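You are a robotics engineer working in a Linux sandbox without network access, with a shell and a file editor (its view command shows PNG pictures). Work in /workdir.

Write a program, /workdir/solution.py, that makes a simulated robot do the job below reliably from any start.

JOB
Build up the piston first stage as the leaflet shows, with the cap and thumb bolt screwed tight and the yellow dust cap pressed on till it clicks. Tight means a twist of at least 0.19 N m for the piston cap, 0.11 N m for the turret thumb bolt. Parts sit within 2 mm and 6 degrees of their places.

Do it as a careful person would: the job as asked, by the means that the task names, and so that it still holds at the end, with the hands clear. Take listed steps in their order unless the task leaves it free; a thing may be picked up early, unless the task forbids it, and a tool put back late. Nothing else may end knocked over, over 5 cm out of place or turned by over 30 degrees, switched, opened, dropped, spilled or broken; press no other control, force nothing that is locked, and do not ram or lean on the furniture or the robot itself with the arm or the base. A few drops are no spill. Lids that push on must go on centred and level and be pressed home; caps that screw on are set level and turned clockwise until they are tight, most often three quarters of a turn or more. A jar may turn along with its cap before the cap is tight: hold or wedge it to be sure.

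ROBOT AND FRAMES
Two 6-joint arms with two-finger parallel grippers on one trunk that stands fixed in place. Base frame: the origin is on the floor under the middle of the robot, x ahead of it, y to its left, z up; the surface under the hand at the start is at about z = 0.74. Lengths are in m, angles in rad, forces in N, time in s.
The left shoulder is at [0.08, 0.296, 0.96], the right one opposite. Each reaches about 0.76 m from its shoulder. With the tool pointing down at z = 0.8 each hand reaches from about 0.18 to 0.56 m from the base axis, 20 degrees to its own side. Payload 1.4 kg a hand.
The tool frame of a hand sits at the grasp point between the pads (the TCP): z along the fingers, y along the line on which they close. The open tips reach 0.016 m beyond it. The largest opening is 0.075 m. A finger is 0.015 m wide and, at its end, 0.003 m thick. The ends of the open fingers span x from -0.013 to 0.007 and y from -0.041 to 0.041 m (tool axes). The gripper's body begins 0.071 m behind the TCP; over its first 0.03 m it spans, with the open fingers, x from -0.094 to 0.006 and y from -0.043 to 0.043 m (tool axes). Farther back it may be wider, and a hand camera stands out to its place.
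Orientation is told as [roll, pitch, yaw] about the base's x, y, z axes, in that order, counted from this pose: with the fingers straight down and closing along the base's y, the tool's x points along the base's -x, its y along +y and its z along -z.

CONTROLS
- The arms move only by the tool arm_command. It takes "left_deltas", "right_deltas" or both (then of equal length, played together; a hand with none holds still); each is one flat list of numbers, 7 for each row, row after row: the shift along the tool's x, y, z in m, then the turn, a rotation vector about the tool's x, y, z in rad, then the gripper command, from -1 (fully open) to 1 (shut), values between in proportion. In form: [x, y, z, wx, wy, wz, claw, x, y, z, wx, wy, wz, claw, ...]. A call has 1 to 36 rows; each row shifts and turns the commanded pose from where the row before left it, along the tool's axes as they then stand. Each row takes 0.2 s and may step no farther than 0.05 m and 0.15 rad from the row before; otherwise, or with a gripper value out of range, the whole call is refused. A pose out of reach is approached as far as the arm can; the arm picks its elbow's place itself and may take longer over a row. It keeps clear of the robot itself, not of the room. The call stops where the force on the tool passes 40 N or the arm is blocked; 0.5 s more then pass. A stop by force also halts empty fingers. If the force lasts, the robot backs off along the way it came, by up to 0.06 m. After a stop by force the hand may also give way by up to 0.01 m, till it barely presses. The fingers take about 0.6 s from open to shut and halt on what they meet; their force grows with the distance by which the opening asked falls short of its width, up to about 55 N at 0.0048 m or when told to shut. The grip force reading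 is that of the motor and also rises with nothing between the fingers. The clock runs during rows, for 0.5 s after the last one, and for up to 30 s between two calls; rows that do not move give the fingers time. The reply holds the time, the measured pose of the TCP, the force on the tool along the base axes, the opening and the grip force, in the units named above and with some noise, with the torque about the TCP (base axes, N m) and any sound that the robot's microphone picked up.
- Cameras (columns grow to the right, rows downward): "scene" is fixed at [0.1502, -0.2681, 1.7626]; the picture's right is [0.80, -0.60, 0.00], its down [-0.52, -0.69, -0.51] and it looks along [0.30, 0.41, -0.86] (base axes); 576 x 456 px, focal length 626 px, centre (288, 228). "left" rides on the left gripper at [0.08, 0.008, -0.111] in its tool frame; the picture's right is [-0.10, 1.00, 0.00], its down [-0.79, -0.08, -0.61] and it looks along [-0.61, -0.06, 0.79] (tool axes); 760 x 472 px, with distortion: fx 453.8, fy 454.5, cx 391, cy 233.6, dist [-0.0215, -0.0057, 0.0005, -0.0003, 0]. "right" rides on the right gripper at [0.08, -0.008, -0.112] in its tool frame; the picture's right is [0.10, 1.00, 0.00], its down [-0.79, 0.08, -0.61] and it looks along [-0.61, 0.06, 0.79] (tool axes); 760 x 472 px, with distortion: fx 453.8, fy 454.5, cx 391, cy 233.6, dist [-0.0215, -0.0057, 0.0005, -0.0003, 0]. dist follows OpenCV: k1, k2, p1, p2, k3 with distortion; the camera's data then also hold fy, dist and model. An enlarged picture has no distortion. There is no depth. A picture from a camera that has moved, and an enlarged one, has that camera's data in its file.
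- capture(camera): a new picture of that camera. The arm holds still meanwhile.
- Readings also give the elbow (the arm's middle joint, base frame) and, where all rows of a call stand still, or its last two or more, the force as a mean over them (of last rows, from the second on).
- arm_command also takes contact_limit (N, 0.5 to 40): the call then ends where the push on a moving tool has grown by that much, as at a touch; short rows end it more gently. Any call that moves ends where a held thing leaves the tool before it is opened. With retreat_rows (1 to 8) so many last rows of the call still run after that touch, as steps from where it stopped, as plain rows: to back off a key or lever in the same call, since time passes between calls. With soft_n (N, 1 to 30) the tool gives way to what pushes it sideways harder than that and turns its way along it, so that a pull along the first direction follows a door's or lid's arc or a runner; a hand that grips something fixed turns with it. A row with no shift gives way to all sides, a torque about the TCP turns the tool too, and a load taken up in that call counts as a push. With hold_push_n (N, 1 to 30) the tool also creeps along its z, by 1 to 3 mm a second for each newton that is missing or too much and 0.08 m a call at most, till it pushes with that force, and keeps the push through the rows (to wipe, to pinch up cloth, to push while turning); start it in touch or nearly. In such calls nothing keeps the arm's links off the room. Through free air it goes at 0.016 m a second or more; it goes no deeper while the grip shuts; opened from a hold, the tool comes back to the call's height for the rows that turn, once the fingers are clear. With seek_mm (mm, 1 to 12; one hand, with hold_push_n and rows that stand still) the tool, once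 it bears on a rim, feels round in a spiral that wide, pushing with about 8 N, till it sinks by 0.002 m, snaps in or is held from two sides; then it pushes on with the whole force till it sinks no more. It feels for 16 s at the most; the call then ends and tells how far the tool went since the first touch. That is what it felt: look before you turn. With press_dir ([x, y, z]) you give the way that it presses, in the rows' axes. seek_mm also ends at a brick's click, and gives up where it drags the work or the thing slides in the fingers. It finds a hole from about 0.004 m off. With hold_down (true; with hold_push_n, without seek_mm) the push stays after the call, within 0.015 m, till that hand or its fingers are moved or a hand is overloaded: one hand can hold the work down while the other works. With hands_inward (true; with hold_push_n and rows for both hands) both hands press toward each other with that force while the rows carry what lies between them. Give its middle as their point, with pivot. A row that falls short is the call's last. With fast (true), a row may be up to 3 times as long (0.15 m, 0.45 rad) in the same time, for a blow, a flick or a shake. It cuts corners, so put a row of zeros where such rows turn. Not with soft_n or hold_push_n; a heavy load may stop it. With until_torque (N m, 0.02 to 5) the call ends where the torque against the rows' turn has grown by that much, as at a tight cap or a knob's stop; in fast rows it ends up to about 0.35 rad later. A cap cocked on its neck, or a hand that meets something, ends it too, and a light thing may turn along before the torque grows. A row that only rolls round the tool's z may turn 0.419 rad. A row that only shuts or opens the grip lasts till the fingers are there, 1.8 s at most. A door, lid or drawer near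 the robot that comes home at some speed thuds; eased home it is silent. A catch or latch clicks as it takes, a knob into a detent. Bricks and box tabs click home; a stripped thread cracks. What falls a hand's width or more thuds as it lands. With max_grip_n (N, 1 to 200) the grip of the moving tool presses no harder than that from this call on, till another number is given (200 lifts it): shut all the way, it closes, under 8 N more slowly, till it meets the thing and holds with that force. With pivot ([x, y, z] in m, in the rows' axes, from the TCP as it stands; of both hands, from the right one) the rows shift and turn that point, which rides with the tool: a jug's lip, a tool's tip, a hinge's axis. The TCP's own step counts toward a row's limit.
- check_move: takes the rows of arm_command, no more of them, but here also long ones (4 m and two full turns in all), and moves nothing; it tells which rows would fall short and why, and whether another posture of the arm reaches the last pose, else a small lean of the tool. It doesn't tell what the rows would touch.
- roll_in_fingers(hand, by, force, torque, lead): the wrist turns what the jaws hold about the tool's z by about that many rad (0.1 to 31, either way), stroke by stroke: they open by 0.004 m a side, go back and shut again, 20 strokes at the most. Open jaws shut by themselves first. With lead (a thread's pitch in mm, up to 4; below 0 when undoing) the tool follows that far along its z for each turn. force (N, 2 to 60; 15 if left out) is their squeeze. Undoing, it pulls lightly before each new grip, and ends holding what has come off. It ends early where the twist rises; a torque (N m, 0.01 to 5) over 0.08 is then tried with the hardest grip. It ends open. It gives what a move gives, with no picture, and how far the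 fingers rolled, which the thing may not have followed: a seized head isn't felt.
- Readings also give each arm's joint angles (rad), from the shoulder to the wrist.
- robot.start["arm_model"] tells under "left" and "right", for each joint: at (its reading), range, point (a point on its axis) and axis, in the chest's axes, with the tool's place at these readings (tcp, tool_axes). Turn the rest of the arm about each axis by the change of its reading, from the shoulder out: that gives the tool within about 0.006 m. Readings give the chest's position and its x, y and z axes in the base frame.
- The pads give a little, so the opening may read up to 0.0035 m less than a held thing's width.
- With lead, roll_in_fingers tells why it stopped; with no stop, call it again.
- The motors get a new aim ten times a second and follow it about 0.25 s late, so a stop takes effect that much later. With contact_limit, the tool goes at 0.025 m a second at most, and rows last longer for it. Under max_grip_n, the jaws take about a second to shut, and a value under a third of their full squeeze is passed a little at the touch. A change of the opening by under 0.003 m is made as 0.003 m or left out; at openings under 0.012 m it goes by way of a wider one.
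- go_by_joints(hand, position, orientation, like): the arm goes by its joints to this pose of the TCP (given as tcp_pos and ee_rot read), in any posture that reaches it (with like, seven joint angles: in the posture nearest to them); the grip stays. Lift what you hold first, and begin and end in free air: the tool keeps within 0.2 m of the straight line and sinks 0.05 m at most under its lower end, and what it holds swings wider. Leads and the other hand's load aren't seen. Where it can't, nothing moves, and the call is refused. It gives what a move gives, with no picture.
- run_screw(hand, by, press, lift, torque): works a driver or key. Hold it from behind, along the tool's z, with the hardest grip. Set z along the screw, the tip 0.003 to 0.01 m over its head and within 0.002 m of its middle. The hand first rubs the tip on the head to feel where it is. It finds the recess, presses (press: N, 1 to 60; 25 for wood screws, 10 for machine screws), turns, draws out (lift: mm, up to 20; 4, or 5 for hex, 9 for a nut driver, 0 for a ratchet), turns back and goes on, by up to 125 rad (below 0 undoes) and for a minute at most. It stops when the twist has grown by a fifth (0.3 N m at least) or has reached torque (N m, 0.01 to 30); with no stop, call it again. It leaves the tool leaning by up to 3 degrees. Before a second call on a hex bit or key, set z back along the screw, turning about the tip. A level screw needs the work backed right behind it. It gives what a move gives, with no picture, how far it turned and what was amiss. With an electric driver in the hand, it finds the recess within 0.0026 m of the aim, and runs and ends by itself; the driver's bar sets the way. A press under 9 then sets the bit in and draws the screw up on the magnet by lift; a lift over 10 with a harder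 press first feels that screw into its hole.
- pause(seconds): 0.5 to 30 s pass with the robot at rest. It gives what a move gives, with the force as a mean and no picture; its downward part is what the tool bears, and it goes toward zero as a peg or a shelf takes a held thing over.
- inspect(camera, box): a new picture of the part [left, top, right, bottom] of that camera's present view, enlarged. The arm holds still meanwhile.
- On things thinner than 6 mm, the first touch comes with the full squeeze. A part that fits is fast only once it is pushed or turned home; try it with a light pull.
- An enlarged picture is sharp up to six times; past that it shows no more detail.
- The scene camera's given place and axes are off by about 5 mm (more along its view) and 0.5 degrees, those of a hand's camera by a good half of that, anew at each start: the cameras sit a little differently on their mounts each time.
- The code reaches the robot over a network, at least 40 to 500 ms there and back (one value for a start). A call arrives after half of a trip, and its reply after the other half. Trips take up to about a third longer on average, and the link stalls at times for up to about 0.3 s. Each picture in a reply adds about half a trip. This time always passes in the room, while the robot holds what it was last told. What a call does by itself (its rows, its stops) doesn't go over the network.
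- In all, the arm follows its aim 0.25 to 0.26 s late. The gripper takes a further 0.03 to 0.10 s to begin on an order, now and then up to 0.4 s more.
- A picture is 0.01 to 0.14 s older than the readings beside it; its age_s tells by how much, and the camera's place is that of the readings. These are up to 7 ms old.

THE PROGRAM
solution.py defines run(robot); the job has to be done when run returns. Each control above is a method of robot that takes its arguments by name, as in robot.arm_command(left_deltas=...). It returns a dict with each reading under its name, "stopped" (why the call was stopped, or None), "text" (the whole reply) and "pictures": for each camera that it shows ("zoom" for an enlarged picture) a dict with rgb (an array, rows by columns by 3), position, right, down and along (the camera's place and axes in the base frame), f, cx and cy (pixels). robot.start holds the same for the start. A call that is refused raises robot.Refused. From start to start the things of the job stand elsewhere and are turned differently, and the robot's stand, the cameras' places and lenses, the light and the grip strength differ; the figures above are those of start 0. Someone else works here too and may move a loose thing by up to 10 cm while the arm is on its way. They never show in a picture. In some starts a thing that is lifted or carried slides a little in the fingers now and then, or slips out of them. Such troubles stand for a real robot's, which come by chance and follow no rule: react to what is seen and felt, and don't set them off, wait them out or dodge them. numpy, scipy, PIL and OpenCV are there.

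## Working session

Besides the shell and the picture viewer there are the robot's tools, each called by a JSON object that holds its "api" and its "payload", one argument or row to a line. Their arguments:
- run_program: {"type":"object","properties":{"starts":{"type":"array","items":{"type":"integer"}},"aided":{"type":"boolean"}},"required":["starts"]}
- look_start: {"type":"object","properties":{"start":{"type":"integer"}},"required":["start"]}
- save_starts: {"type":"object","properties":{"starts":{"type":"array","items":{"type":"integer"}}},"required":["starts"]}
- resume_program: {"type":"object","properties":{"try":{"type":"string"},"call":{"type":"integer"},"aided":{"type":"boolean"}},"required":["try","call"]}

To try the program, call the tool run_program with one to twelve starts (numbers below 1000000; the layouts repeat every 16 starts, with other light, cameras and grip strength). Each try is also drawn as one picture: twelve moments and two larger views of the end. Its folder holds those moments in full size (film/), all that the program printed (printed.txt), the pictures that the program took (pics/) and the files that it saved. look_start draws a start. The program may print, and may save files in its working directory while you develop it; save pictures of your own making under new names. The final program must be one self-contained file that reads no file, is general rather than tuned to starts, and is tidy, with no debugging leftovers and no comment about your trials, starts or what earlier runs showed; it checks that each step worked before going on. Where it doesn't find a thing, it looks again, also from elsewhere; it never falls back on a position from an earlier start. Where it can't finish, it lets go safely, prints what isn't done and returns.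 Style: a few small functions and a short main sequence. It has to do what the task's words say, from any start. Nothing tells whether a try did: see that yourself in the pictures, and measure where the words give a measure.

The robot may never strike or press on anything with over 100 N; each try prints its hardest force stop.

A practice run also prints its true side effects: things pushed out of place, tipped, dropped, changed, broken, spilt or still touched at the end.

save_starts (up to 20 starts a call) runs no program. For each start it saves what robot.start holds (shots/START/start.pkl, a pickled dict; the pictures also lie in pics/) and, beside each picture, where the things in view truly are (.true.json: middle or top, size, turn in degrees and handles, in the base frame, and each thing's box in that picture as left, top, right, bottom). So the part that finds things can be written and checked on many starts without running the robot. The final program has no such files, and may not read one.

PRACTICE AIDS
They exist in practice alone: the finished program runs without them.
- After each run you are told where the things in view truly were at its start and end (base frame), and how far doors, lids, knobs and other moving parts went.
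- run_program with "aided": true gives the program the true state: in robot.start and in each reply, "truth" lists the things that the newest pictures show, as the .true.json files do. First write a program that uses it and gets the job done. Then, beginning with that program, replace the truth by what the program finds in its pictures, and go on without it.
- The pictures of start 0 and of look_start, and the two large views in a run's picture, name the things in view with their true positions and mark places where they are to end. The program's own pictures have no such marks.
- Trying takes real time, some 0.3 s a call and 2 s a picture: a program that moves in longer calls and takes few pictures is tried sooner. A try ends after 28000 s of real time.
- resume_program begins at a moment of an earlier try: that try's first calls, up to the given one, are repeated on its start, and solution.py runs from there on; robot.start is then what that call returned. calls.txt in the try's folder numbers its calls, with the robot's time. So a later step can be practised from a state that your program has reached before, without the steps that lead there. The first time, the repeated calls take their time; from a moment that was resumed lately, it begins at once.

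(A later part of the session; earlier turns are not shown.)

```bash
cd /workdir; cat dev/src/c_vision.py
```

```text
# ---------------------------------------------------------------- pictures

def camera_pose(picture):
    axes = Rotation.from_matrix(np.c_[picture['right'], picture['down'], picture['along']]).as_matrix()
    return frame(axes, picture['position'])


class View:
    """An enlarged picture, the pose of its camera and the hands that may hide something in it."""

    def __init__(self, picture, pose, hands):
        self.rgb, self.pose, self.hands = picture['rgb'], pose, hands
        self.focal, self.centre = picture['f'], np.array([picture['cx'], picture['cy']]) - 0.5
        self.size = np.array(self.rgb.shape[1::-1])
        smooth = cv2.GaussianBlur(16 * np.sqrt(self.rgb.astype(np.float32) + 8), (0, 0), 1.1)
        self.slopes = [cv2.Sobel(smooth, cv2.CV_32F, k, 1 - k, scale=1 / 8) for k in (1, 0)]
        self.maps = {}

    def pixels(self, points):
        local = apply(inv(self.pose), points)
        return self.centre + self.focal * local[..., :2] / np.maximum(local[..., 2:], 0.01)

    def scale(self, point):
        """Pixels per metre at a point."""
        return self.focal / max(apply(inv(self.pose), point)[2], 0.05)

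    def sees(self, points, things):
        pixels = self.pixels(points)
        seen = ((pixels > 3) & (pixels < self.size - 4)).all(-1)
        rays = unit(self.pose[:3, 3] - points)
        steps = np.linspace(0.7, 15, 56) ** 2 * MM
        steps = steps[steps < norm(self.pose[:3, 3] - points.mean(0)) - 0.04, None]
        for thing in [*things, *self.hands]:
            if thing.distance(points.mean(0) + rays.mean(0) * steps).min() < np.ptp(points, axis=0).max():
                seen[seen] = thing.distance(points[seen, None] + rays[seen, None] * steps).min(1) > -0.1 * MM
        return seen

    def outline(self, things, others=(), grain=False, spacing=6):
        """The visible outline of things: place, direction and weight of its points."""
        rows = []
        for thing in things:
            local = thing.solid.outline(apply(inv(thing.pose), self.pose[:3, 3]),
                                        spacing / self.scale(thing.pose[:3, 3]))
            local = local[(local[:, 6] != 0) if grain else (local[:, 6] > 0)]
            rows.append(np.c_[apply(thing.pose, local[:, :3]), local[:, 3:6] @ thing.pose[:3, :3].T, abs(local[:, 6])])
        rows = np.vstack(rows)
        rows = rows[self.sees(rows[:, :3], [*things, *others])]
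        if len(rows) < 6:
            return np.array([[*things[0].pose[:3, 3], *Z, 0]])
        pixels = self.pixels(rows[:, :3])
        crowd = np.exp(-2.5 * ((pixels[:, None] - pixels) ** 2).sum(2) / spacing ** 2) @ rows[:, 6]
        rows[:, 6] /= np.maximum(crowd / 1.5, 1)
        return rows

    def silhouette(self, points):
        """The mask of the pixels that the hull of these points covers."""
        corners = cv2.convexHull(np.clip(self.pixels(points), -9999, 9999).astype(np.int32))
        return cv2.fillConvexPoly(np.zeros(self.size[::-1], np.uint8), corners, 1)

    def clutter(self, thing):
        """How much of a band round a thing shows edges."""
        gap, outside = 0.002 * self.scale(thing.pose[:3, 3]), 1 - self.silhouette(thing.rims())
        band = np.abs(cv2.distanceTransform(outside, cv2.DIST_L2, 3) - 1.2 * gap - 2) < 0.8 * gap
        power = np.maximum(np.sqrt(sum((slope[band] ** 2).sum(1) for slope in self.slopes)) - 2, 0)
        return (power / (power + 3)).sum() / max(band.sum(), 1)

    def normals(self, points, directions):
        pixels = self.pixels(points)
        return pixels, unit(self.pixels(points + 1e-4 * directions) - pixels)[:, ::-1] * [1, -1]

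    def nearest_edges(self, pixels, normals, width):
        """For each pixel, how far along its normal the likeliest edge lies, and how likely that is."""
        steps = np.arange(-int(3 * width) - 2, int(3 * width) + 3)
        where = (pixels[:, None] + steps[:, None] * normals[:, None]).astype(np.float32)
        gx, gy = (cv2.remap(slope, where, None, cv2.INTER_LINEAR) for slope in self.slopes)
        nx, ny = normals.T[:, :, None, None]
        across, along = norm(gx * nx + gy * ny, axis=2), norm(gx * ny - gy * nx, axis=2)
        a, b, c = across[:, :-2], across[:, 1:-1], across[:, 2:]
        power = np.maximum(b - 2 * along[:, 1:-1] - 0.6, 0) * (b >= a) * (b > c)
        offset = steps[1:-1] + 0.5 * (a - c) / np.minimum(a - 2 * b + c, -1e-6) * (power > 0)
        likely = power / (power + 2) * np.exp(-0.5 * (offset / width) ** 2)
        best = np.arange(len(pixels)), likely.argmax(1)
        return offset[best], likely[best]

    def edge_maps(self, cell):
        """Edge strength in eight directions, over cells of that many pixels."""
        if cell not in self.maps:
            gx, gy = self.slopes
            xx, xy, yy = (gx * gx).sum(2), (gx * gy).sum(2), (gy * gy).sum(2)
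            power = np.maximum(np.sqrt(np.hypot(xx - yy, 2 * xy)) - 0.8, 0)
            angle = np.arctan2(2 * xy, xx - yy)
            maps = []
            for k in range(8):
                edges = power / (power + 2) * np.maximum(np.cos(angle - k * np.pi / 4), 0) ** 3
                edges = cv2.dilate(edges.astype(np.float32), np.ones((cell | 1, cell | 1), np.uint8))
                edges = cv2.resize(edges, None, fx=1 / cell, fy=1 / cell, interpolation=cv2.INTER_AREA)
                maps.append(np.pad(edges - 0.5 * cv2.blur(edges, (9, 9)), 1))
            self.maps[cell] = np.array(maps)
        return self.maps[cell]


def move(things, motion):
    for thing in things:
        thing.pose = motion @ thing.pose


@dataclass
class Sight:
    """Things to be found in a view, and others that may hide them.

    Each row of freedom is a shift and a turn by which they may be off. Sights that are taken together move by
    the same mix of their rows.
    """
    view: View
    things: list
    others: list
    freedom: np.ndarray

    def outline(self, motion=frame(), **options):
        return self.view.outline([Thing(thing.solid, motion @ thing.pose) for thing in self.things], self.others,
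                                 **options)

    def scale(self):
        return self.view.scale(self.things[0].pose[:3, 3])


def freedom(shifts, turns=0.0, axes=np.eye(3)):
    """Rows for shifts along three axes and for turns about them."""
    return np.kron(np.eye(2), axes[:3, :3].T) * np.r_[np.ones(3) * shifts, np.ones(3) * turns][:, None]


def search(*sights):
    """The shift of the first sight's things with which the most outline lies on edges, and its score."""
    spans = norm(sights[0].freedom[:, :3], axis=1)
    step = np.clip(spans.max() * sights[0].scale() / (7 if spans[:3].all() else 20), 2, 12) / sights[0].scale()
    mixes = [np.arange(-int(span / step), int(span / step) + 1) * step / max(span, step) for span in spans]
    mixes = np.stack(np.meshgrid(*mixes), -1).reshape(-1, len(spans))
    scores = np.zeros(len(mixes))
    for sight in sights:
        rows, view, cell = sight.outline(grain=True), sight.view, int(np.clip(round(step * sight.scale()), 2, 12))
        rows = rows[::1 + len(rows) // 160]
        maps, (_, normals) = view.edge_maps(cell), view.normals(rows[:, :3], rows[:, 3:6])
        layer = np.round(np.arctan2(normals[:, 1], normals[:, 0]) * 8 / np.pi).astype(int) % 8
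        cells = (view.pixels(rows[:, :3] + (mixes @ sight.freedom)[:, None, :3]) + 0.5) / cell + 1
        cells = np.clip(cells, 0, np.array(maps.shape[:0:-1]) - 1).astype(int)
        scores += maps[layer, cells[..., 1], cells[..., 0]] @ rows[:, 6] / max(rows[:, 6].sum(), 15)
    scores -= 0.002 * norm(mixes, axis=1)
    return shift(mixes[scores.argmax()] @ sights[0].freedom[:, :3]), scores.max() / len(sights)


def fit(width, *sights, least=15):
    """For each sight, the motion that lays its outline on edges up to about width pixels away.

    Also gives the share of each outline, or of that least number of its points, that then lies on an edge.
    """
    centre, mix = sights[0].things[0].pose[:3, 3], np.zeros(len(sights[0].freedom))
    motions = [frame()] * len(sights)
    for k, width in enumerate(np.r_[np.geomspace(width, 1.2, 8), 1.2]):
        if k in (0, 4):
            outlines = [(sight.outline(motion), inv(motion)) for sight, motion in zip(sights, motions)]
        normal, target, scores = np.eye(len(mix)), -mix, []
        for sight, motion, (rows, back) in zip(sights, motions, outlines):
            view, points = sight.view, apply(motion @ back, rows[:, :3])
            pixels, normals = view.normals(points, rows[:, 3:6] @ (motion @ back)[:3, :3].T)
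            offset, likely = view.nearest_edges(pixels, normals, width)
            slope = np.stack([((view.pixels(points + 1e-5 * axis) - pixels) * normals).sum(1) * 1e5
                              for axis in (X, Y, Z)], 1)
            slope = np.c_[slope, np.cross(points - apply(motion, centre), slope)] @ sight.freedom.T
            weight = likely * rows[:, 6] / (2 * width) ** 2
            normal, target = normal + slope.T @ (weight[:, None] * slope), target + slope.T @ (weight * offset)
            scores.append(likely @ rows[:, 6] / max(rows[:, 6].sum(), least))
        mix = mix + np.linalg.solve(normal, target)
        motions = [shift(state[:3]) @ turn(state[3:], centre) for state in (mix @ s.freedom for s in sights)]
    return motions, scores


def register(view, things, others, reach, tilt):
    """Corrects the view's camera pose by things whose places are known."""
    view.pose = inv(search(Sight(view, things, others, freedom([reach, reach, 0], 0, view.pose)))[0]) @ view.pose
    sight = Sight(view, things, others, freedom(reach, tilt))
    for width in (np.clip(reach * sight.scale() / 5, 5, 20), 4):
        (motion,), (score,) = fit(width, sight, least=100)
        view.pose = inv(motion) @ view.pose
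    return score
```

```bash
cd /workdir; cat dev/src/d_arm.py dev/src/e_cell.py
```

```text
# ---------------------------------------------------------------- arms

DOWN = np.diag([-1.0, 1, -1])
OPEN = 0.075
UPPER_ARM, FOREARM, WRIST, REACH = 0.264, np.array([0.245, 0, 0.06]), 0.074, np.array([0.044, 0, 0.1663])
LIMITS = np.array([[-2.0, -1.4, 0.7, -1.52, -1.45, -1.98], [2.0, 2.0, 2.95, 1.52, 1.45, 1.98]])
FRICTION = np.array([[-4, -20, -13, -12, -11, -9], [4, 13, 14, 9, 11, 9]]) * 0.001
STIFFNESS = np.array([80, 80, 80, 10, 10, 10])
MIDDLE = np.array([0, 0.5, 1.4, 1.0, 0, 0])
MODEL_SLACK = np.array([0.05] * 6 + [0.015] * 6 + [0.012, 0.012, 0.005])


def forward(q):
    """The tool's pose, seen from the shoulder's foot, for swing, shoulder, elbow, wrist pitch, wrist yaw and roll."""
    upper, fore, wrist = (rot(angle * Y) for angle in np.cumsum(q[1:4] - [0, np.pi / 2, np.pi / 2]))
    axes = wrist @ rot(q[4] * X) @ rot(q[5] * Z) @ DOWN
    origin = 0.02 * X + UPPER_ARM * upper[:, 2] + fore @ FOREARM - WRIST * wrist[:, 2] + axes @ REACH
    return frame(rot(q[0] * Z)) @ frame(axes, origin)


def backward(poses):
    """The joint angles for a pose or for many; not-a-number beyond the arm's length."""
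    x, y, z = np.moveaxis(poses[..., :3, 3] - poses[..., :3, :3] @ REACH, -1, 0)
    heading, axes = np.arctan2(y, x), np.moveaxis(poses[..., :3, :3] @ DOWN, (-2, -1), (0, 1))
    across = np.cos(heading) * axes[1] - np.sin(heading) * axes[0]
    pitch = np.arctan2(np.cos(heading) * axes[0, 2] + np.sin(heading) * axes[1, 2], axes[2, 2])
    out, up, length = np.hypot(x, y) - 0.02 + WRIST * np.sin(pitch), z + WRIST * np.cos(pitch), norm(FOREARM)
    cosine = (out ** 2 + up ** 2 - UPPER_ARM ** 2 - length ** 2) / (2 * UPPER_ARM * length)
    bend = np.arccos(np.where(np.abs(cosine) < 1, cosine, np.nan))
    shoulder = np.arctan2(out, up) - np.arctan2(length * np.sin(bend), UPPER_ARM + length * cosine)
    elbow = bend + np.arctan2(FOREARM[2], FOREARM[0])
    return np.stack([heading, shoulder, elbow, pitch + np.pi - shoulder - elbow,
                     np.arcsin(np.clip(-across[2], -1, 1)), np.arctan2(across[0], across[1])], -1)


def margin(q):
    """How far joint angles are from the nearest limit."""
    return np.nan_to_num(np.minimum(q - LIMITS[0], LIMITS[1] - q).min(-1), nan=-1)


def rows_between(a, b, length, angle):
    """In how many steps of that length and angle the tool gets from one pose to another."""
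    return max(norm(b[:3, 3] - a[:3, 3]) / length, norm(rotvec(inv(a) @ b)) / angle)


class Camera:
    def __init__(self, robot, name):
        self.robot, self.name, self.lens = robot, name, robot.start['pictures'][name]
        self.mount = camera_pose(self.lens)

    def camera(self):
        return self.mount

    def picture(self, point, span):
        """An enlarged picture that shows about span metres round a point."""
        size = np.array(self.lens['rgb'].shape[1::-1])
        x, y, depth = apply(inv(self.camera()), point)
        zoom = np.clip(size[1] * depth / (self.lens['f'] * span), 1.02, 6)
        half = size / zoom / 2
        middle = [self.lens['cx'], self.lens['cy']] + self.lens['f'] * np.array([x, y]) / max(depth, 0.01)
        middle = np.clip(middle, half + 1, size - half - 1)
        box = np.r_[middle - half, middle + half].tolist()
        return self.robot.inspect(camera=self.name, box=box)['pictures']['zoom']


class Arm(Camera):
    """An arm and its camera. Joint angles are the motors' readings; pose() corrects them by what was seen."""

    def __init__(self, robot, name, side):
        super().__init__(robot, name)
        self.side, self.foot = side, shift([0.06, 0.3 * side, 0.96])
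        self.base, self.errors, self.sightings = frame(), np.zeros(15), []
        self.read(robot.start)
        self.mount = inv(self.pose()) @ self.mount
        self.aim, self.sag, self.asked, self.load = self.q, np.zeros(6), OPEN, None

    def read(self, reply):
        axes = Rotation.from_euler('xyz', reply[self.name + '_ee_rot']).as_matrix() @ DOWN
        self.q = backward(inv(self.foot) @ frame(axes, reply[self.name + '_tcp_pos']))
        self.gap, self.twist = reply[self.name + '_grip_width'], reply[self.name + '_wrist_torque'][2]

    def pose(self, q=None, errors=None):
        q, errors = self.q if q is None else q, self.errors if errors is None else errors
        return self.base @ self.foot @ shift(errors[12:]) @ forward(q + errors[:6] + errors[6:12] * (q - MIDDLE))

    def joints(self, pose):
        true = backward(inv(self.base @ self.foot @ shift(self.errors[12:])) @ pose)
        return MIDDLE + (true - self.errors[:6] - MIDDLE) / (1 + self.errors[6:12])

    def camera(self):
        return self.pose() @ self.mount

    def hand(self):
        return Thing(Gripper(self.gap), self.pose())

    def learn(self, camera, point):
        """Refits the arm's errors, given where its camera truly was while it looked at a point."""
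        tool = camera @ inv(self.mount)
        self.sightings = [old for old in self.sightings if np.abs(old[0] - self.q).max() > 0.15]
        self.sightings.append((self.q, tool, point))

        def misses(errors):
            wrong = [(self.pose(q, errors) @ inv(tool), point) for q, tool, point in self.sightings]
            return np.concatenate([np.r_[(apply(w, point) - point) / MM, rotvec(w) / 0.006] for w, point in wrong]
                                  + [errors / MODEL_SLACK])

        self.errors = least_squares(misses, self.errors, x_scale=MODEL_SLACK, max_nfev=5).x

    def jump(self, q):
        """Goes by the joints to these angles, which also settles where the motors aim."""
        pose = self.foot @ forward(q)
        angles = Rotation.from_matrix(pose[:3, :3] @ DOWN).as_euler('xyz')
        self.read(self.robot.go_by_joints(hand=self.name, position=pose[:3, 3].tolist(), orientation=angles.tolist()))
        self.aim = q

    def play(self, aims, **options):
        """Sends the motors through these aims, a row each at the least. Returns the last reply."""
        rows, command = [], forward(self.aim)
        for start, end in zip([self.aim, *aims], aims):
            poses = [forward(q) for q in np.linspace(start, end, 5)]
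            count = 1 + int(4 * max(rows_between(a, b, 0.045, 0.14) for a, b in zip(poses, poses[1:])))
            for aim in np.linspace(start, end, count + 1)[1:]:
                step = inv(command) @ forward(aim)
                rows.append(np.round([*step[:3, 3], *rotvec(step), 1 - 2 * self.asked / OPEN], 4))
                command = command @ frame(rot(rows[-1][3:6]), rows[-1][:3])
        for first in range(0, len(rows), 36):
            reply = self.robot.arm_command(**{self.name + '_deltas': np.ravel(rows[first:first + 36]).tolist()},
                                           **options)
            self.read(reply)
            if reply['stopped']:
                self.aim = self.q
                raise Stopped(f'the {self.name} arm was stopped: {reply["stopped"]}')
            if 'out of reach' in reply['text']:
                self.jump(self.q)
                raise Stopped(f'the {self.name} arm fell short')
        self.aim = backward(command)
        return reply

    def lag(self, rising):
        """By how much each joint trails its aim while its angle rises or falls."""
        return np.where(rising, FRICTION[1], FRICTION[0]) + self.sag

    def follow(self, path, **options):
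        """Follows joint angles, with aims that lead them by the lag."""
        aims, last, lag = [], self.q, self.aim - self.q
        for q in path:
            moves = np.abs(q - last) > 0.002
            lag, last = np.where(moves, self.lag(q > last), lag), np.where(moves, q, last)
            aims.append(last + lag)
        return self.play(aims, **options)

    def line(self, goal, step):
        """The joint angles along a straight line to a pose."""
        start = self.pose()
        count = 1 + int(rows_between(start, goal, step, 0.08))
        motion, angle = goal[:3, 3] - start[:3, 3], rotvec(inv(start) @ goal)
        path = self.joints(np.array([shift(share * motion) @ start @ turn(share * angle)
                                     for share in np.linspace(0, 1, count + 1)[1:]]))
        if margin(path).min() < -0.03:
            raise NoWay(f'the {self.name} arm cannot reach there')
        return path

    def slide(self, goal, step=0.01):
        self.follow(self.line(goal, step))

    def settle(self, goal, way, within):
        """Comes up to a pose along a way, with every joint moving, and again if it rests farther beside the line."""
        q = self.line(goal, 1)[-1]
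        back = self.joints(shift(-0.008 * way) @ goal) - q
        rising = back < -0.001
        back += np.where(rising, -1, 1) * [0.006, 0.008, 0.008, 0.008, 0.012, 0.012]
        for gain, slack in ((0.4, 1), (0.3, 1), (0.25, 1.3), (0.2, 1.6), (0.2, 2), (0.2, 3)):
            start, end = q + back + self.lag(~rising), q + self.lag(rising)
            self.play([start, start] + [end + share * (start - end) for share in (0.65, 0.35, 0.12, 0)])
            self.sag = np.clip(self.sag + gain * (q - self.q), -0.07, 0.07)
            miss = self.pose()[:3, 3] - goal[:3, 3]
            if norm(miss - 0.8 * (miss @ way) * way) < slack * within:
                break

    def creep(self, motion, push=0.005):
        """Goes on the way it came, with aims at most that far beyond the goal. Gives by how much it falls short."""
        way, goal, lag, beyond = unit(motion), shift(motion) @ self.pose(), self.aim - self.q, 0
        self.play(self.line(goal, 0.003) + lag)
        while (short := (goal - self.pose())[:3, 3] @ way) > 0.001 and beyond < push:
            beyond = min(beyond + max(short, 0.002), push)
            self.play([self.joints(shift(beyond * way) @ goal) + lag])
        return short

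    def grip(self, gap, force=None):
        self.asked = np.clip(gap, 0, OPEN)
        self.play([self.aim], **({'max_grip_n': force} if force else {}))
# ---------------------------------------------------------------- the work place

class Cell:
    """The robot, and what is known about the things round it."""

    def __init__(self, robot):
        self.scene, self.arms = Camera(robot, 'scene'), [Arm(robot, 'left', 1), Arm(robot, 'right', -1)]
        column = Turned((0, -200), (55, -200), (55, 120), (0, 120))
        self.trunk = [Thing(Block((-400, -450, 0), (170, 450, 874)), frame())]
        self.trunk += [Thing(column, arm.foot) for arm in self.arms]
        self.stack, self.loose, self.shunned = list(BODY), {}, {}

    def set_origin(self, point):
        """Puts the site frame's origin at this point of the frame used so far."""
        back = shift(-np.array(point))
        move(self.trunk, back)
        self.scene.mount = back @ self.scene.mount
        for arm in self.arms:
            arm.base = back @ arm.base

    def other(self, arm):
        return self.arms[arm is self.arms[0]]

    def look(self, eye, point, span):
        picture = eye.picture(np.array(point), span)
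        return View(picture, eye.camera(), [arm.hand() for arm in self.arms])

    def things(self, but=None):
        return [thing for thing in (*self.stack, *FIXTURES, *self.loose.values()) if thing is not but]

    def room(self, poses, probes, but=None):
        """For each pose of a hand, how far its probes are from the nearest obstacle."""
        points = apply_each(poses, probes[:, :3])
        radii, room = np.broadcast_to(probes[:, 3], points.shape[:2]), points[..., 2] + 0.011
        for thing in (BOARD, LEAFLET, *self.trunk):
            room = np.minimum(room, thing.distance(points))
        for thing in self.things(but):
            near = norm(points - thing.pose[:3, 3], axis=-1) < thing.solid.size + radii + 0.04
            room[near] = np.minimum(room[near], thing.distance(points[near]))
        return (room - radii).min(1)

    def elbow_room(self, arm, poses, probes):
        """The same, with the other hand as one of the obstacles."""
        other = self.other(arm).hand()
        spines = apply_each(poses, Gripper.SPINE)[:, :, None] - apply(other.pose, Gripper.SPINE)
        return np.min([self.room(poses, probes), norm(spines, axis=-1).min((1, 2)) - 0.16,
                       (other.distance(apply_each(poses, probes[:, :3])) - probes[:, 3]).min(1) - 0.03], axis=0)


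def strain(arm, poses):
    """A cost that grows toward the joints' limits."""
    spare = margin(arm.joints(poses))
    return np.where(spare > 0, np.exp(-np.abs(spare) / 0.1), np.inf)


def travel(cell, arm, goal):
    """Takes the hand to a pose by its joints, as low as the obstacles allow."""
    ends, routes, probes = np.array([arm.q, arm.joints(goal)]), [], Gripper(arm.gap).probes(arm.load)
    if margin(ends[1]) < -0.03:
        raise NoWay(f'the {arm.name} arm cannot reach there')
    for height in (-1, 0.06, 0.1, 0.14, 0.18, 0.22, 0.27, 0.33):
        lifts = [max(height - arm.pose(q)[2, 3], 0) / norm(forward(q)[:2, 3]) for q in ends]
        over = np.clip(ends + np.outer(lifts, [0, -1, 0, 1, 0, 0]), *LIMITS)
        corners = [ends[0], *over, ends[1]]
        path = np.vstack([np.linspace(a, b, 2 + int(rows_between(forward(a), forward(b), 0.03, 0.11)))[1:]
                          for a, b in zip(corners, corners[1:]) if np.abs(a - b).max() > 0] or [ends[1]])
        fine = np.vstack([path, (path[1:] + path[:-1]) / 2])
        room = cell.elbow_room(arm, np.array([arm.pose(q) for q in fine]), probes)
        routes.append((np.exp(-room / 0.006).sum() + 0.01 * len(path), room.min(), path))
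    _, room, path = min(routes, key=lambda route: route[0])
    if room < -0.003:
        raise NoWay(f'no free way for the {arm.name} arm')
    arm.follow([*path[:-1], (path[-1] * 3 + path[max(len(path) - 2, 0)]) / 4, path[-1]])


def parking(arm):
    return np.array([0.45 * arm.side, -0.15, 1.75, 1.35, 0, 0])


def park(cell, arm):
    if np.abs(arm.q - parking(arm)).max() > 0.1:
        travel(cell, arm, arm.pose(parking(arm)))


def look_from(cell, arm, point, distance, heading, pitch):
    """Takes a camera to where it looks at a point, with the hand about so turned from the arm's line and so pitched."""
    bearing = np.arctan2(*(point - (arm.base @ arm.foot)[:3, 3])[1::-1])
    yaw, tilt, scale = np.mgrid[-1.6:1.61:0.2, -0.36:1.11:0.16, 0.85:1.2:0.15].reshape(3, -1)
    poses = np.tile(frame(), (len(yaw), 1, 1))
    poses[:, :3, :3] = Rotation.from_euler('yz', np.c_[-tilt, bearing + yaw]).as_matrix() @ DOWN
    ray = np.outer(scale * distance, rot(-0.45 * Y) @ Z) + arm.mount[:3, 3]
    poses[:, :3, 3] = point - np.einsum('nij,nj->ni', poses[:, :3, :3], ray)
    costs = strain(arm, poses) + (yaw - heading) ** 2 + 2 * (tilt - pitch) ** 2 + 4 * (scale - 1) ** 2
    best = np.argsort(costs)[:200]
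    costs = costs[best] + np.exp((0.03 - cell.elbow_room(arm, poses[best], Gripper(OPEN).probes())) / 0.01)
    for pose in poses[best[np.argsort(costs)[:30:3]]]:
        with suppress(NoWay):
            return travel(cell, arm, pose)
    raise NoWay(f'the {arm.name} camera cannot get to a view')


def calibrate(cell, arm):
    """Finds where the camera sits on the hand, and how the arm's readings differ from its true poses."""
    middle, seen = 0.05 * Z, 0
    for heading, pitch in ((0, 0.5), (-0.8, 0.2), (-0.4, 0.9), (0.5, 0.1), (0.9, 0.7), (0, 0.2), (0.4, 0.6)):
        look_from(cell, arm, middle, 0.27 if seen else 0.33, heading * arm.side, pitch)
        if not seen:
            view = cell.look(arm, arm.pose()[:3, 3], 0.07)
            fingers, view.hands = [arm.hand()], []
            motion, _ = search(Sight(view, fingers, [], freedom([0.012, 0.012, 0], 0, view.pose)))
            view.pose = inv(motion) @ view.pose
            (motion,), (score,) = fit(10, Sight(view, fingers, [], freedom(0.004, 0.005)))
            if score < 0.35:
                continue
            arm.mount = inv(motion @ arm.pose()) @ view.pose
        view = cell.look(arm, middle, 0.16 if seen else 0.22)
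        if register(view, BODY, [], *((0.02, 0.04) if seen else (0.055, 0.08))) > 0.3:
            arm.learn(view.pose, 0.08 * Z)
            seen += 1
        if seen == 5:
            break
    if seen < 3:
        raise Trouble(f'the {arm.name} camera did not find the body')
    park(cell, arm)


def set_up(robot):
    """Finds the body and calibrates both arms on it."""
    cell = Cell(robot)
    cell.set_origin((0.455, 0, 0.751))
    view = View(cell.scene.lens, cell.scene.mount, [arm.hand() for arm in cell.arms])
    cell.set_origin(search(Sight(view, [*BODY, BOARD], [], freedom([0.16, 0.16, 0])))[0][:3, 3])
    for arm in cell.arms:
        arm.jump(parking(arm))
    for arm in cell.arms:
        calibrate(cell, arm)
    return cell
```

```bash
cd /workdir; cat dev/src/f_plan.py dev/src/g_find.py
```

```text
# ---------------------------------------------------------------- parts and grasps

SPINS = np.array([turn(angle * Z) for angle in np.arange(0, 360, 15) * DEG])


class Part:
    """A loose part. All lengths are given in mm.

    levels: where along the axis of its place it first meets the stack, where it enters its fit, where it is let go
    and where it is home.
    grips: for each, its height on the part, the radius there, how far the finger tips reach beyond it, and a cost.
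    tilts: the angles at which its axis may rest; it is put down at one of the first two.
    hue: its colour, on a scale of 180, or None if it is white, black or bare steel.
    """

    def __init__(self, name, levels, grips, tilts, hue=None, squeeze=30, two_ended=False, axis=frame()):
        self.name, self.solid, self.hue, self.squeeze, self.axis = name, SHAPES[name], hue, squeeze, axis
        self.two_ended, self.tilts = two_ended, np.array(tilts) * DEG
        self.clear, self.entry, self.free, self.home = np.array(levels) * MM
        self.middle, self.gap = self.solid.height / 2 * Z, 2 * self.solid.radius + 0.017
        self.flip = turn(np.pi * Y, self.middle)
        grasps = [(shift(height * MM * Z) @ frame(rot(-lean * Y) @ DOWN)
                   @ shift(-MM * np.array([1 + 2.5 * np.sin(lean), 0, 15.5 - depth])), 2 * radius * MM, cost)
                  for height, radius, depth, cost in grips for lean in np.arange(-180, 180, 7.5) * DEG]
        self.grasps, self.widths, self.costs = map(np.array, zip(*grasps))
        rims = np.array([apply(inv(grasp), self.solid.rims) for grasp in self.grasps])
        self.costs = self.costs + [0 if Gripper(width + 0.002).distance(points).min() > 0 else np.inf
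                                   for points, width in zip(rims, self.widths)]

    def at(self, level):
        return self.axis @ shift(level * Z)


PARTS = SEAT, SHIM, SPRING, PISTON, CAP, WASHER, TURRET, BOLT, DUST = [
    Part('seat', (86, 86, 80, 58), [(13, 5.9, 4, 0)], (0, 90), two_ended=True),
    Part('shim', (86, 86, 82, 78), [(1.5, 14.55, 2.7, 0), (3, 14.55, 2.5, 1)], (0, 0, 25), hue=0, two_ended=True),
    Part('spring', (86, 86, 81.5, 81), [(18, 13.5, 7, 0)], (0, 90), two_ended=True),
    Part('piston', (109, 86, 75, 74), [(40, 16.45, 5, 0), (20, 5.9, 5, 0.3)], (0, 73, 180), hue=20),
    Part('cap', (119, 119, 78, 68.3), [(45, 21.4, 10, 0), (33, 21.4, 10, 0)], (0, 90), squeeze=45),
    Part('washer', (150.3, 150.3, 132, 125), [(1.5, 16.85, 2.7, 0), (3, 16.85, 2.5, 1)], (0, 0, 25), hue=110,
         two_ended=True),
    Part('turret', (150.3, 150.3, 129.5, 128), [(13, 18.9, 6, 0)], (0, 90, 25)),
    Part('bolt', (150.3, 150.3, 144, 137.7), [(19.5, 12.55, 4, 0)], (0, 90, 51, 180)),
    Part('dust', (52.7, 52.7, 44, 38.8), [(13, 14.2, 5, 0)], (0, 90, 25, 180), hue=24, squeeze=20, axis=INLET),
]


def holds(cell, arm, part, pose, away):
    """For each grasp of the part at a pose, and each spin about its axis: the hand's pose and a cost."""
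    poses = pose @ SPINS[:, None] @ part.grasps
    costs = strain(arm, poses) + strain(arm, shift(away) @ poses) + part.costs + 0.6 * (1 + poses[..., 2, 2])
    probes = Gripper(part.gap).probes()
    costs[(poses[..., 2, :3] @ probes[:, :3].T + poses[..., 2, 3:] - probes[:, 3]).min(-1) < -0.012] = np.inf
    left = np.isfinite(costs)
    room = cell.room(poses[left], probes, but=cell.loose.get(part))
    costs[left] += np.where(room > -0.0005, np.exp(-room / 0.003), np.inf)
    return poses, costs


def resting(part, tilt, heading, middle):
    """The pose of the part, so tilted toward a heading, lowered onto what lies under its middle."""
    pose = frame(rot(heading * Z) @ rot(tilt * Y), (*middle[:2], 0)) @ shift(-part.middle)
    rims = Thing(part.solid, pose).rims()
    ground = np.full(len(rims), -0.011)
    for thing in (BOARD, PLATE, *FIXTURES):
        under = thing.distance(rims * [1, 1, 0] + (thing.solid.height - MM) * Z) < 0
        ground[under] = np.maximum(ground[under], thing.solid.height)
    return shift((ground - rims[:, 2]).max() * Z) @ pose


def free_spots(cell, part):
    """The most open places on the board."""
    grid = np.mgrid[-0.125:0.07:0.01, -0.24:0.241:0.01, 0.002:0.003].reshape(3, -1).T
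    room = np.min([np.minimum(thing.distance(grid), thing.distance(grid + 0.04 * Z))
                   for thing in cell.things(but=cell.loose.get(part))], axis=0)
    room = np.minimum(room, 0.01 - np.maximum(BOARD.solid.low - grid, grid - BOARD.solid.high)[:, :2].max(1))
    spots = []
    while room.max() > part.solid.size / 2 + 0.004 and len(spots) < 5:
        spots.append(grid[room.argmax()])
        room[norm(grid - spots[-1], axis=1) < 0.1] = 0
    return spots


@dataclass
class Transfer:
    """One arm takes the part by a grasp and brings it to a pose on the board, or to its place if that is None."""
    cost: float
    arm: Arm
    grasp: int
    source: np.ndarray
    target: np.ndarray = None


def plan(cell, part):
    """The first transfer of the cheapest way to the part's place, with up to two rests on the board."""
    def table(pose, away=0.04 * Z):
        return np.array([holds(cell, arm, part, pose, away)[1].min(0) for arm in cell.arms])

    def best(costs, target=None):
        end, arm, grasp = np.unravel_index(costs.argmin(), costs.shape)
        return Transfer(costs.min(), cell.arms[arm], grasp, ends[end], target)

    pose = cell.loose[part].pose
    ends = [pose, pose @ part.flip][:1 + part.two_ended]
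    start = np.array([table(end) + 0.1 * (end[2, 2] < -0.5) for end in ends]) + cell.shunned.get(part, 0)
    goal = table(part.at(part.free), part.axis[:3, 2] * (part.clear + 0.02 - part.free))
    options = [best(start + goal)]
    if options[0].cost < 1.5:
        return options[0]
    rests = [(tilt, heading, spot) for spot in free_spots(cell, part) for tilt in set(part.tilts[:2])
             for heading in np.arange(0, 360 if tilt else 1, 45) * DEG]
    tables = np.array([table(resting(part, *rest)) for rest in rests]) + 0.6
    last = (tables + goal).min((1, 2))
    onward = np.minimum(last, ((tables[:, None] + tables).min((2, 3)) + last).min(1))
    for (tilt, heading, spot), costs, rest in zip(rests, tables, onward):
        options.append(best(start + costs + rest, resting(part, tilt, heading, spot)))
        if tilt and pose[2, 2] < -0.5:
            early = resting(part, tilt + 22 * DEG, heading, spot)
            options.append(best(start + table(early) + rest + 1.5, early))
    choice = min(options, key=lambda option: option.cost)
    if np.isinf(choice.cost):
        raise Trouble(f'no way to take hold of the {part.name}')
    return choice


def best_hold(cell, arm, part, grasp, pose, away):
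    """The hand's pose, seen from the part, with the spin that suits this pose of the part best."""
    poses, costs = holds(cell, arm, part, pose, away)
    if np.isinf(costs[:, grasp].min()):
        raise Trouble(f'the {arm.name} hand has no room with the {part.name}')
    return inv(pose) @ poses[costs[:, grasp].argmin(), grasp]


# ---------------------------------------------------------------- finding the loose parts

def guesses(part, view, point):
    """The poses in which the part may rest with its middle on the line of sight to a point."""
    ray, poses = point - view.pose[:3, 3], {}
    for tilt in set(part.tilts):
        step = min(0.01 / part.solid.height, 0.35) / max(np.sin(tilt), 0.01)
        for heading in np.arange(0, np.pi if part.two_ended and tilt > 1 else 2 * np.pi, step):
            for height in (-0.005, 0.015, 0.035):
                pose = resting(part, tilt, heading, point + ray * (height - point[2]) / ray[2])
                middle = apply(pose, part.middle)
                pose = shift(point + ray * (middle - point)[2] / ray[2] - middle) @ pose
                poses[tilt, heading, round(middle[2] / 0.006)] = pose
    return list(poses.values())


def refine(view, part, pose, others):
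    """Fits the pose of a loose part to a view. Gives how well it then matches, and the pose."""
    tilt = 0.003 if abs(pose[2, 2]) > 0.995 else 0.02
    slack, trials = freedom([0.004, 0.004, 0.0012], [tilt, tilt, 0.2]), []
    away = unit((pose - view.pose)[:3, 3] * [1, 1, 0])
    for offset in np.array([0 * X, away, -away, pose[:3, 2], -pose[:3, 2]])[:3 if abs(pose[2, 2]) > 0.7 else 5]:
        trial = Thing(part.solid, shift(0.0035 * offset) @ pose)
        for width in (7, 3):
            (motion,), (score,) = fit(width, Sight(view, [trial], others, slack))
            move([trial], motion)
        sunk = -min(thing.distance(trial.rims()).min() for thing in (BOARD, *others))
        trials.append((score - view.clutter(trial) - 30 * max(sunk - 0.003, 0), trial.pose))
    return max(trials, key=lambda trial: trial[0])


def recognise(view, part, poses, others, reach):
    """The best fit of the part to a view, from any of these poses and up to that far beside them."""
    sights = (Sight(view, [Thing(part.solid, pose)], others, freedom([reach, reach, 0])) for pose in poses)
    motions, scores = zip(*map(search, sights))
    fits = {k: refine(view, part, motions[k] @ poses[k], others) for k in np.argsort(scores)[-4:]}
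    return fits[max(fits, key=lambda k: fits[k][0] + 2 * scores[k])]


def disc(radius):
    return cv2.getStructuringElement(cv2.MORPH_ELLIPSE, (2 * radius + 1,) * 2)


class Overview:
    """A wide view, laid flat on the board in cells of 2 mm, and the cells in which something stands."""

    PLACES = np.stack(np.meshgrid(np.arange(-230, 150, 2), np.arange(-380, 480, 2), 0, indexing='ij'), -1)[:, :, 0] * MM

    def __init__(self, view):
        self.view, self.where = view, view.pixels(self.PLACES).astype(np.float32)
        flat = self.flat(cv2.GaussianBlur(view.rgb, (0, 0), 0.9))
        self.hue, saturation, _ = np.moveaxis(cv2.cvtColor(flat, cv2.COLOR_RGB2HSV).astype(int), -1, 0)
        self.vivid = saturation > 120
        fingers = [apply(hand.pose, side) for hand in view.hands for probes in [hand.solid.probes()[:-9, :3]]
                   for side in np.array_split(probes, 2)]
        self.shown = cv2.erode(self.flat(np.ones(view.size[::-1], np.uint8)), disc(2)) & ~self.covered(fingers, 3)
        edges = 0
        for axis, run in enumerate(((1, 35), (35, 1))):
            slope = norm(np.gradient(16 * np.sqrt(flat + 8.0), axis=axis), axis=2) * self.shown
            lines = cv2.morphologyEx(cv2.dilate(slope, disc(1)), cv2.MORPH_OPEN, np.ones(run, np.uint8))
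            edges = np.hypot(edges, np.maximum(slope - 1.5 * lines, 0))
        self.edges = edges > 5

    def flat(self, picture):
        return cv2.remap(picture, self.where, None, cv2.INTER_LINEAR)

    def covered(self, hulls, spare):
        """The cells behind the hulls of these sets of points, and so many round them."""
        mask = np.max([self.view.silhouette(points) for points in hulls], axis=0)
        return cv2.dilate(self.flat(mask), disc(spare))

    def blobs(self, things):
        """For each cell, how deep (m) it lies within something that is none of these things."""
        known = self.covered([thing.rims() for thing in things], 3)
        known |= self.covered([thing.rims() for thing in FIXTURES], 2) & ~self.vivid
        mask = cv2.morphologyEx((self.edges | self.vivid) & self.shown & ~known, cv2.MORPH_CLOSE, disc(3))
        return cv2.distanceTransform(binary_fill_holes(mask).astype(np.uint8), cv2.DIST_L2, 3) * 0.002

    def may_be(self, part, point):
        """Whether the colours round a point suit the part."""
        near = norm(self.PLACES - point, axis=-1) < 0.014
        if part.hue is None:
            return self.vivid[near].mean() < 0.3
        return (self.vivid & (np.abs((self.hue - part.hue + 90) % 180 - 90) < 8))[near].mean() > 0.1


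def look_over(cell, arm, missing, middle):
    """Looks closer at each unknown thing in the hand's view, and notes those that are missing parts."""
    overview, tried = Overview(cell.look(arm, middle, 1)), 0
    while missing:
        depth = overview.blobs([*cell.stack, *cell.loose.values()]) * (tried == 0)
        if depth.max() < 0.005:
            break
        point = Overview.PLACES[np.unravel_index(depth.argmax(), depth.shape)]
        tried = tried + (norm(Overview.PLACES - point, axis=-1) < depth.max() + 0.012)
        parts = [part for part in missing if overview.may_be(part, point) and depth.max() > 0.25 * part.solid.radius]
        if parts:
            view = cell.look(arm, point, 0.06 + 2.5 * depth.max())
            fits = {part: recognise(view, part, guesses(part, view, point), cell.things(), 0.02) for part in parts}
            part = max(fits, key=lambda part: fits[part][0])
            if fits[part][0] > 0.2:
                cell.loose[part] = Thing(part.solid, fits[part][1])
                missing.remove(part)
```

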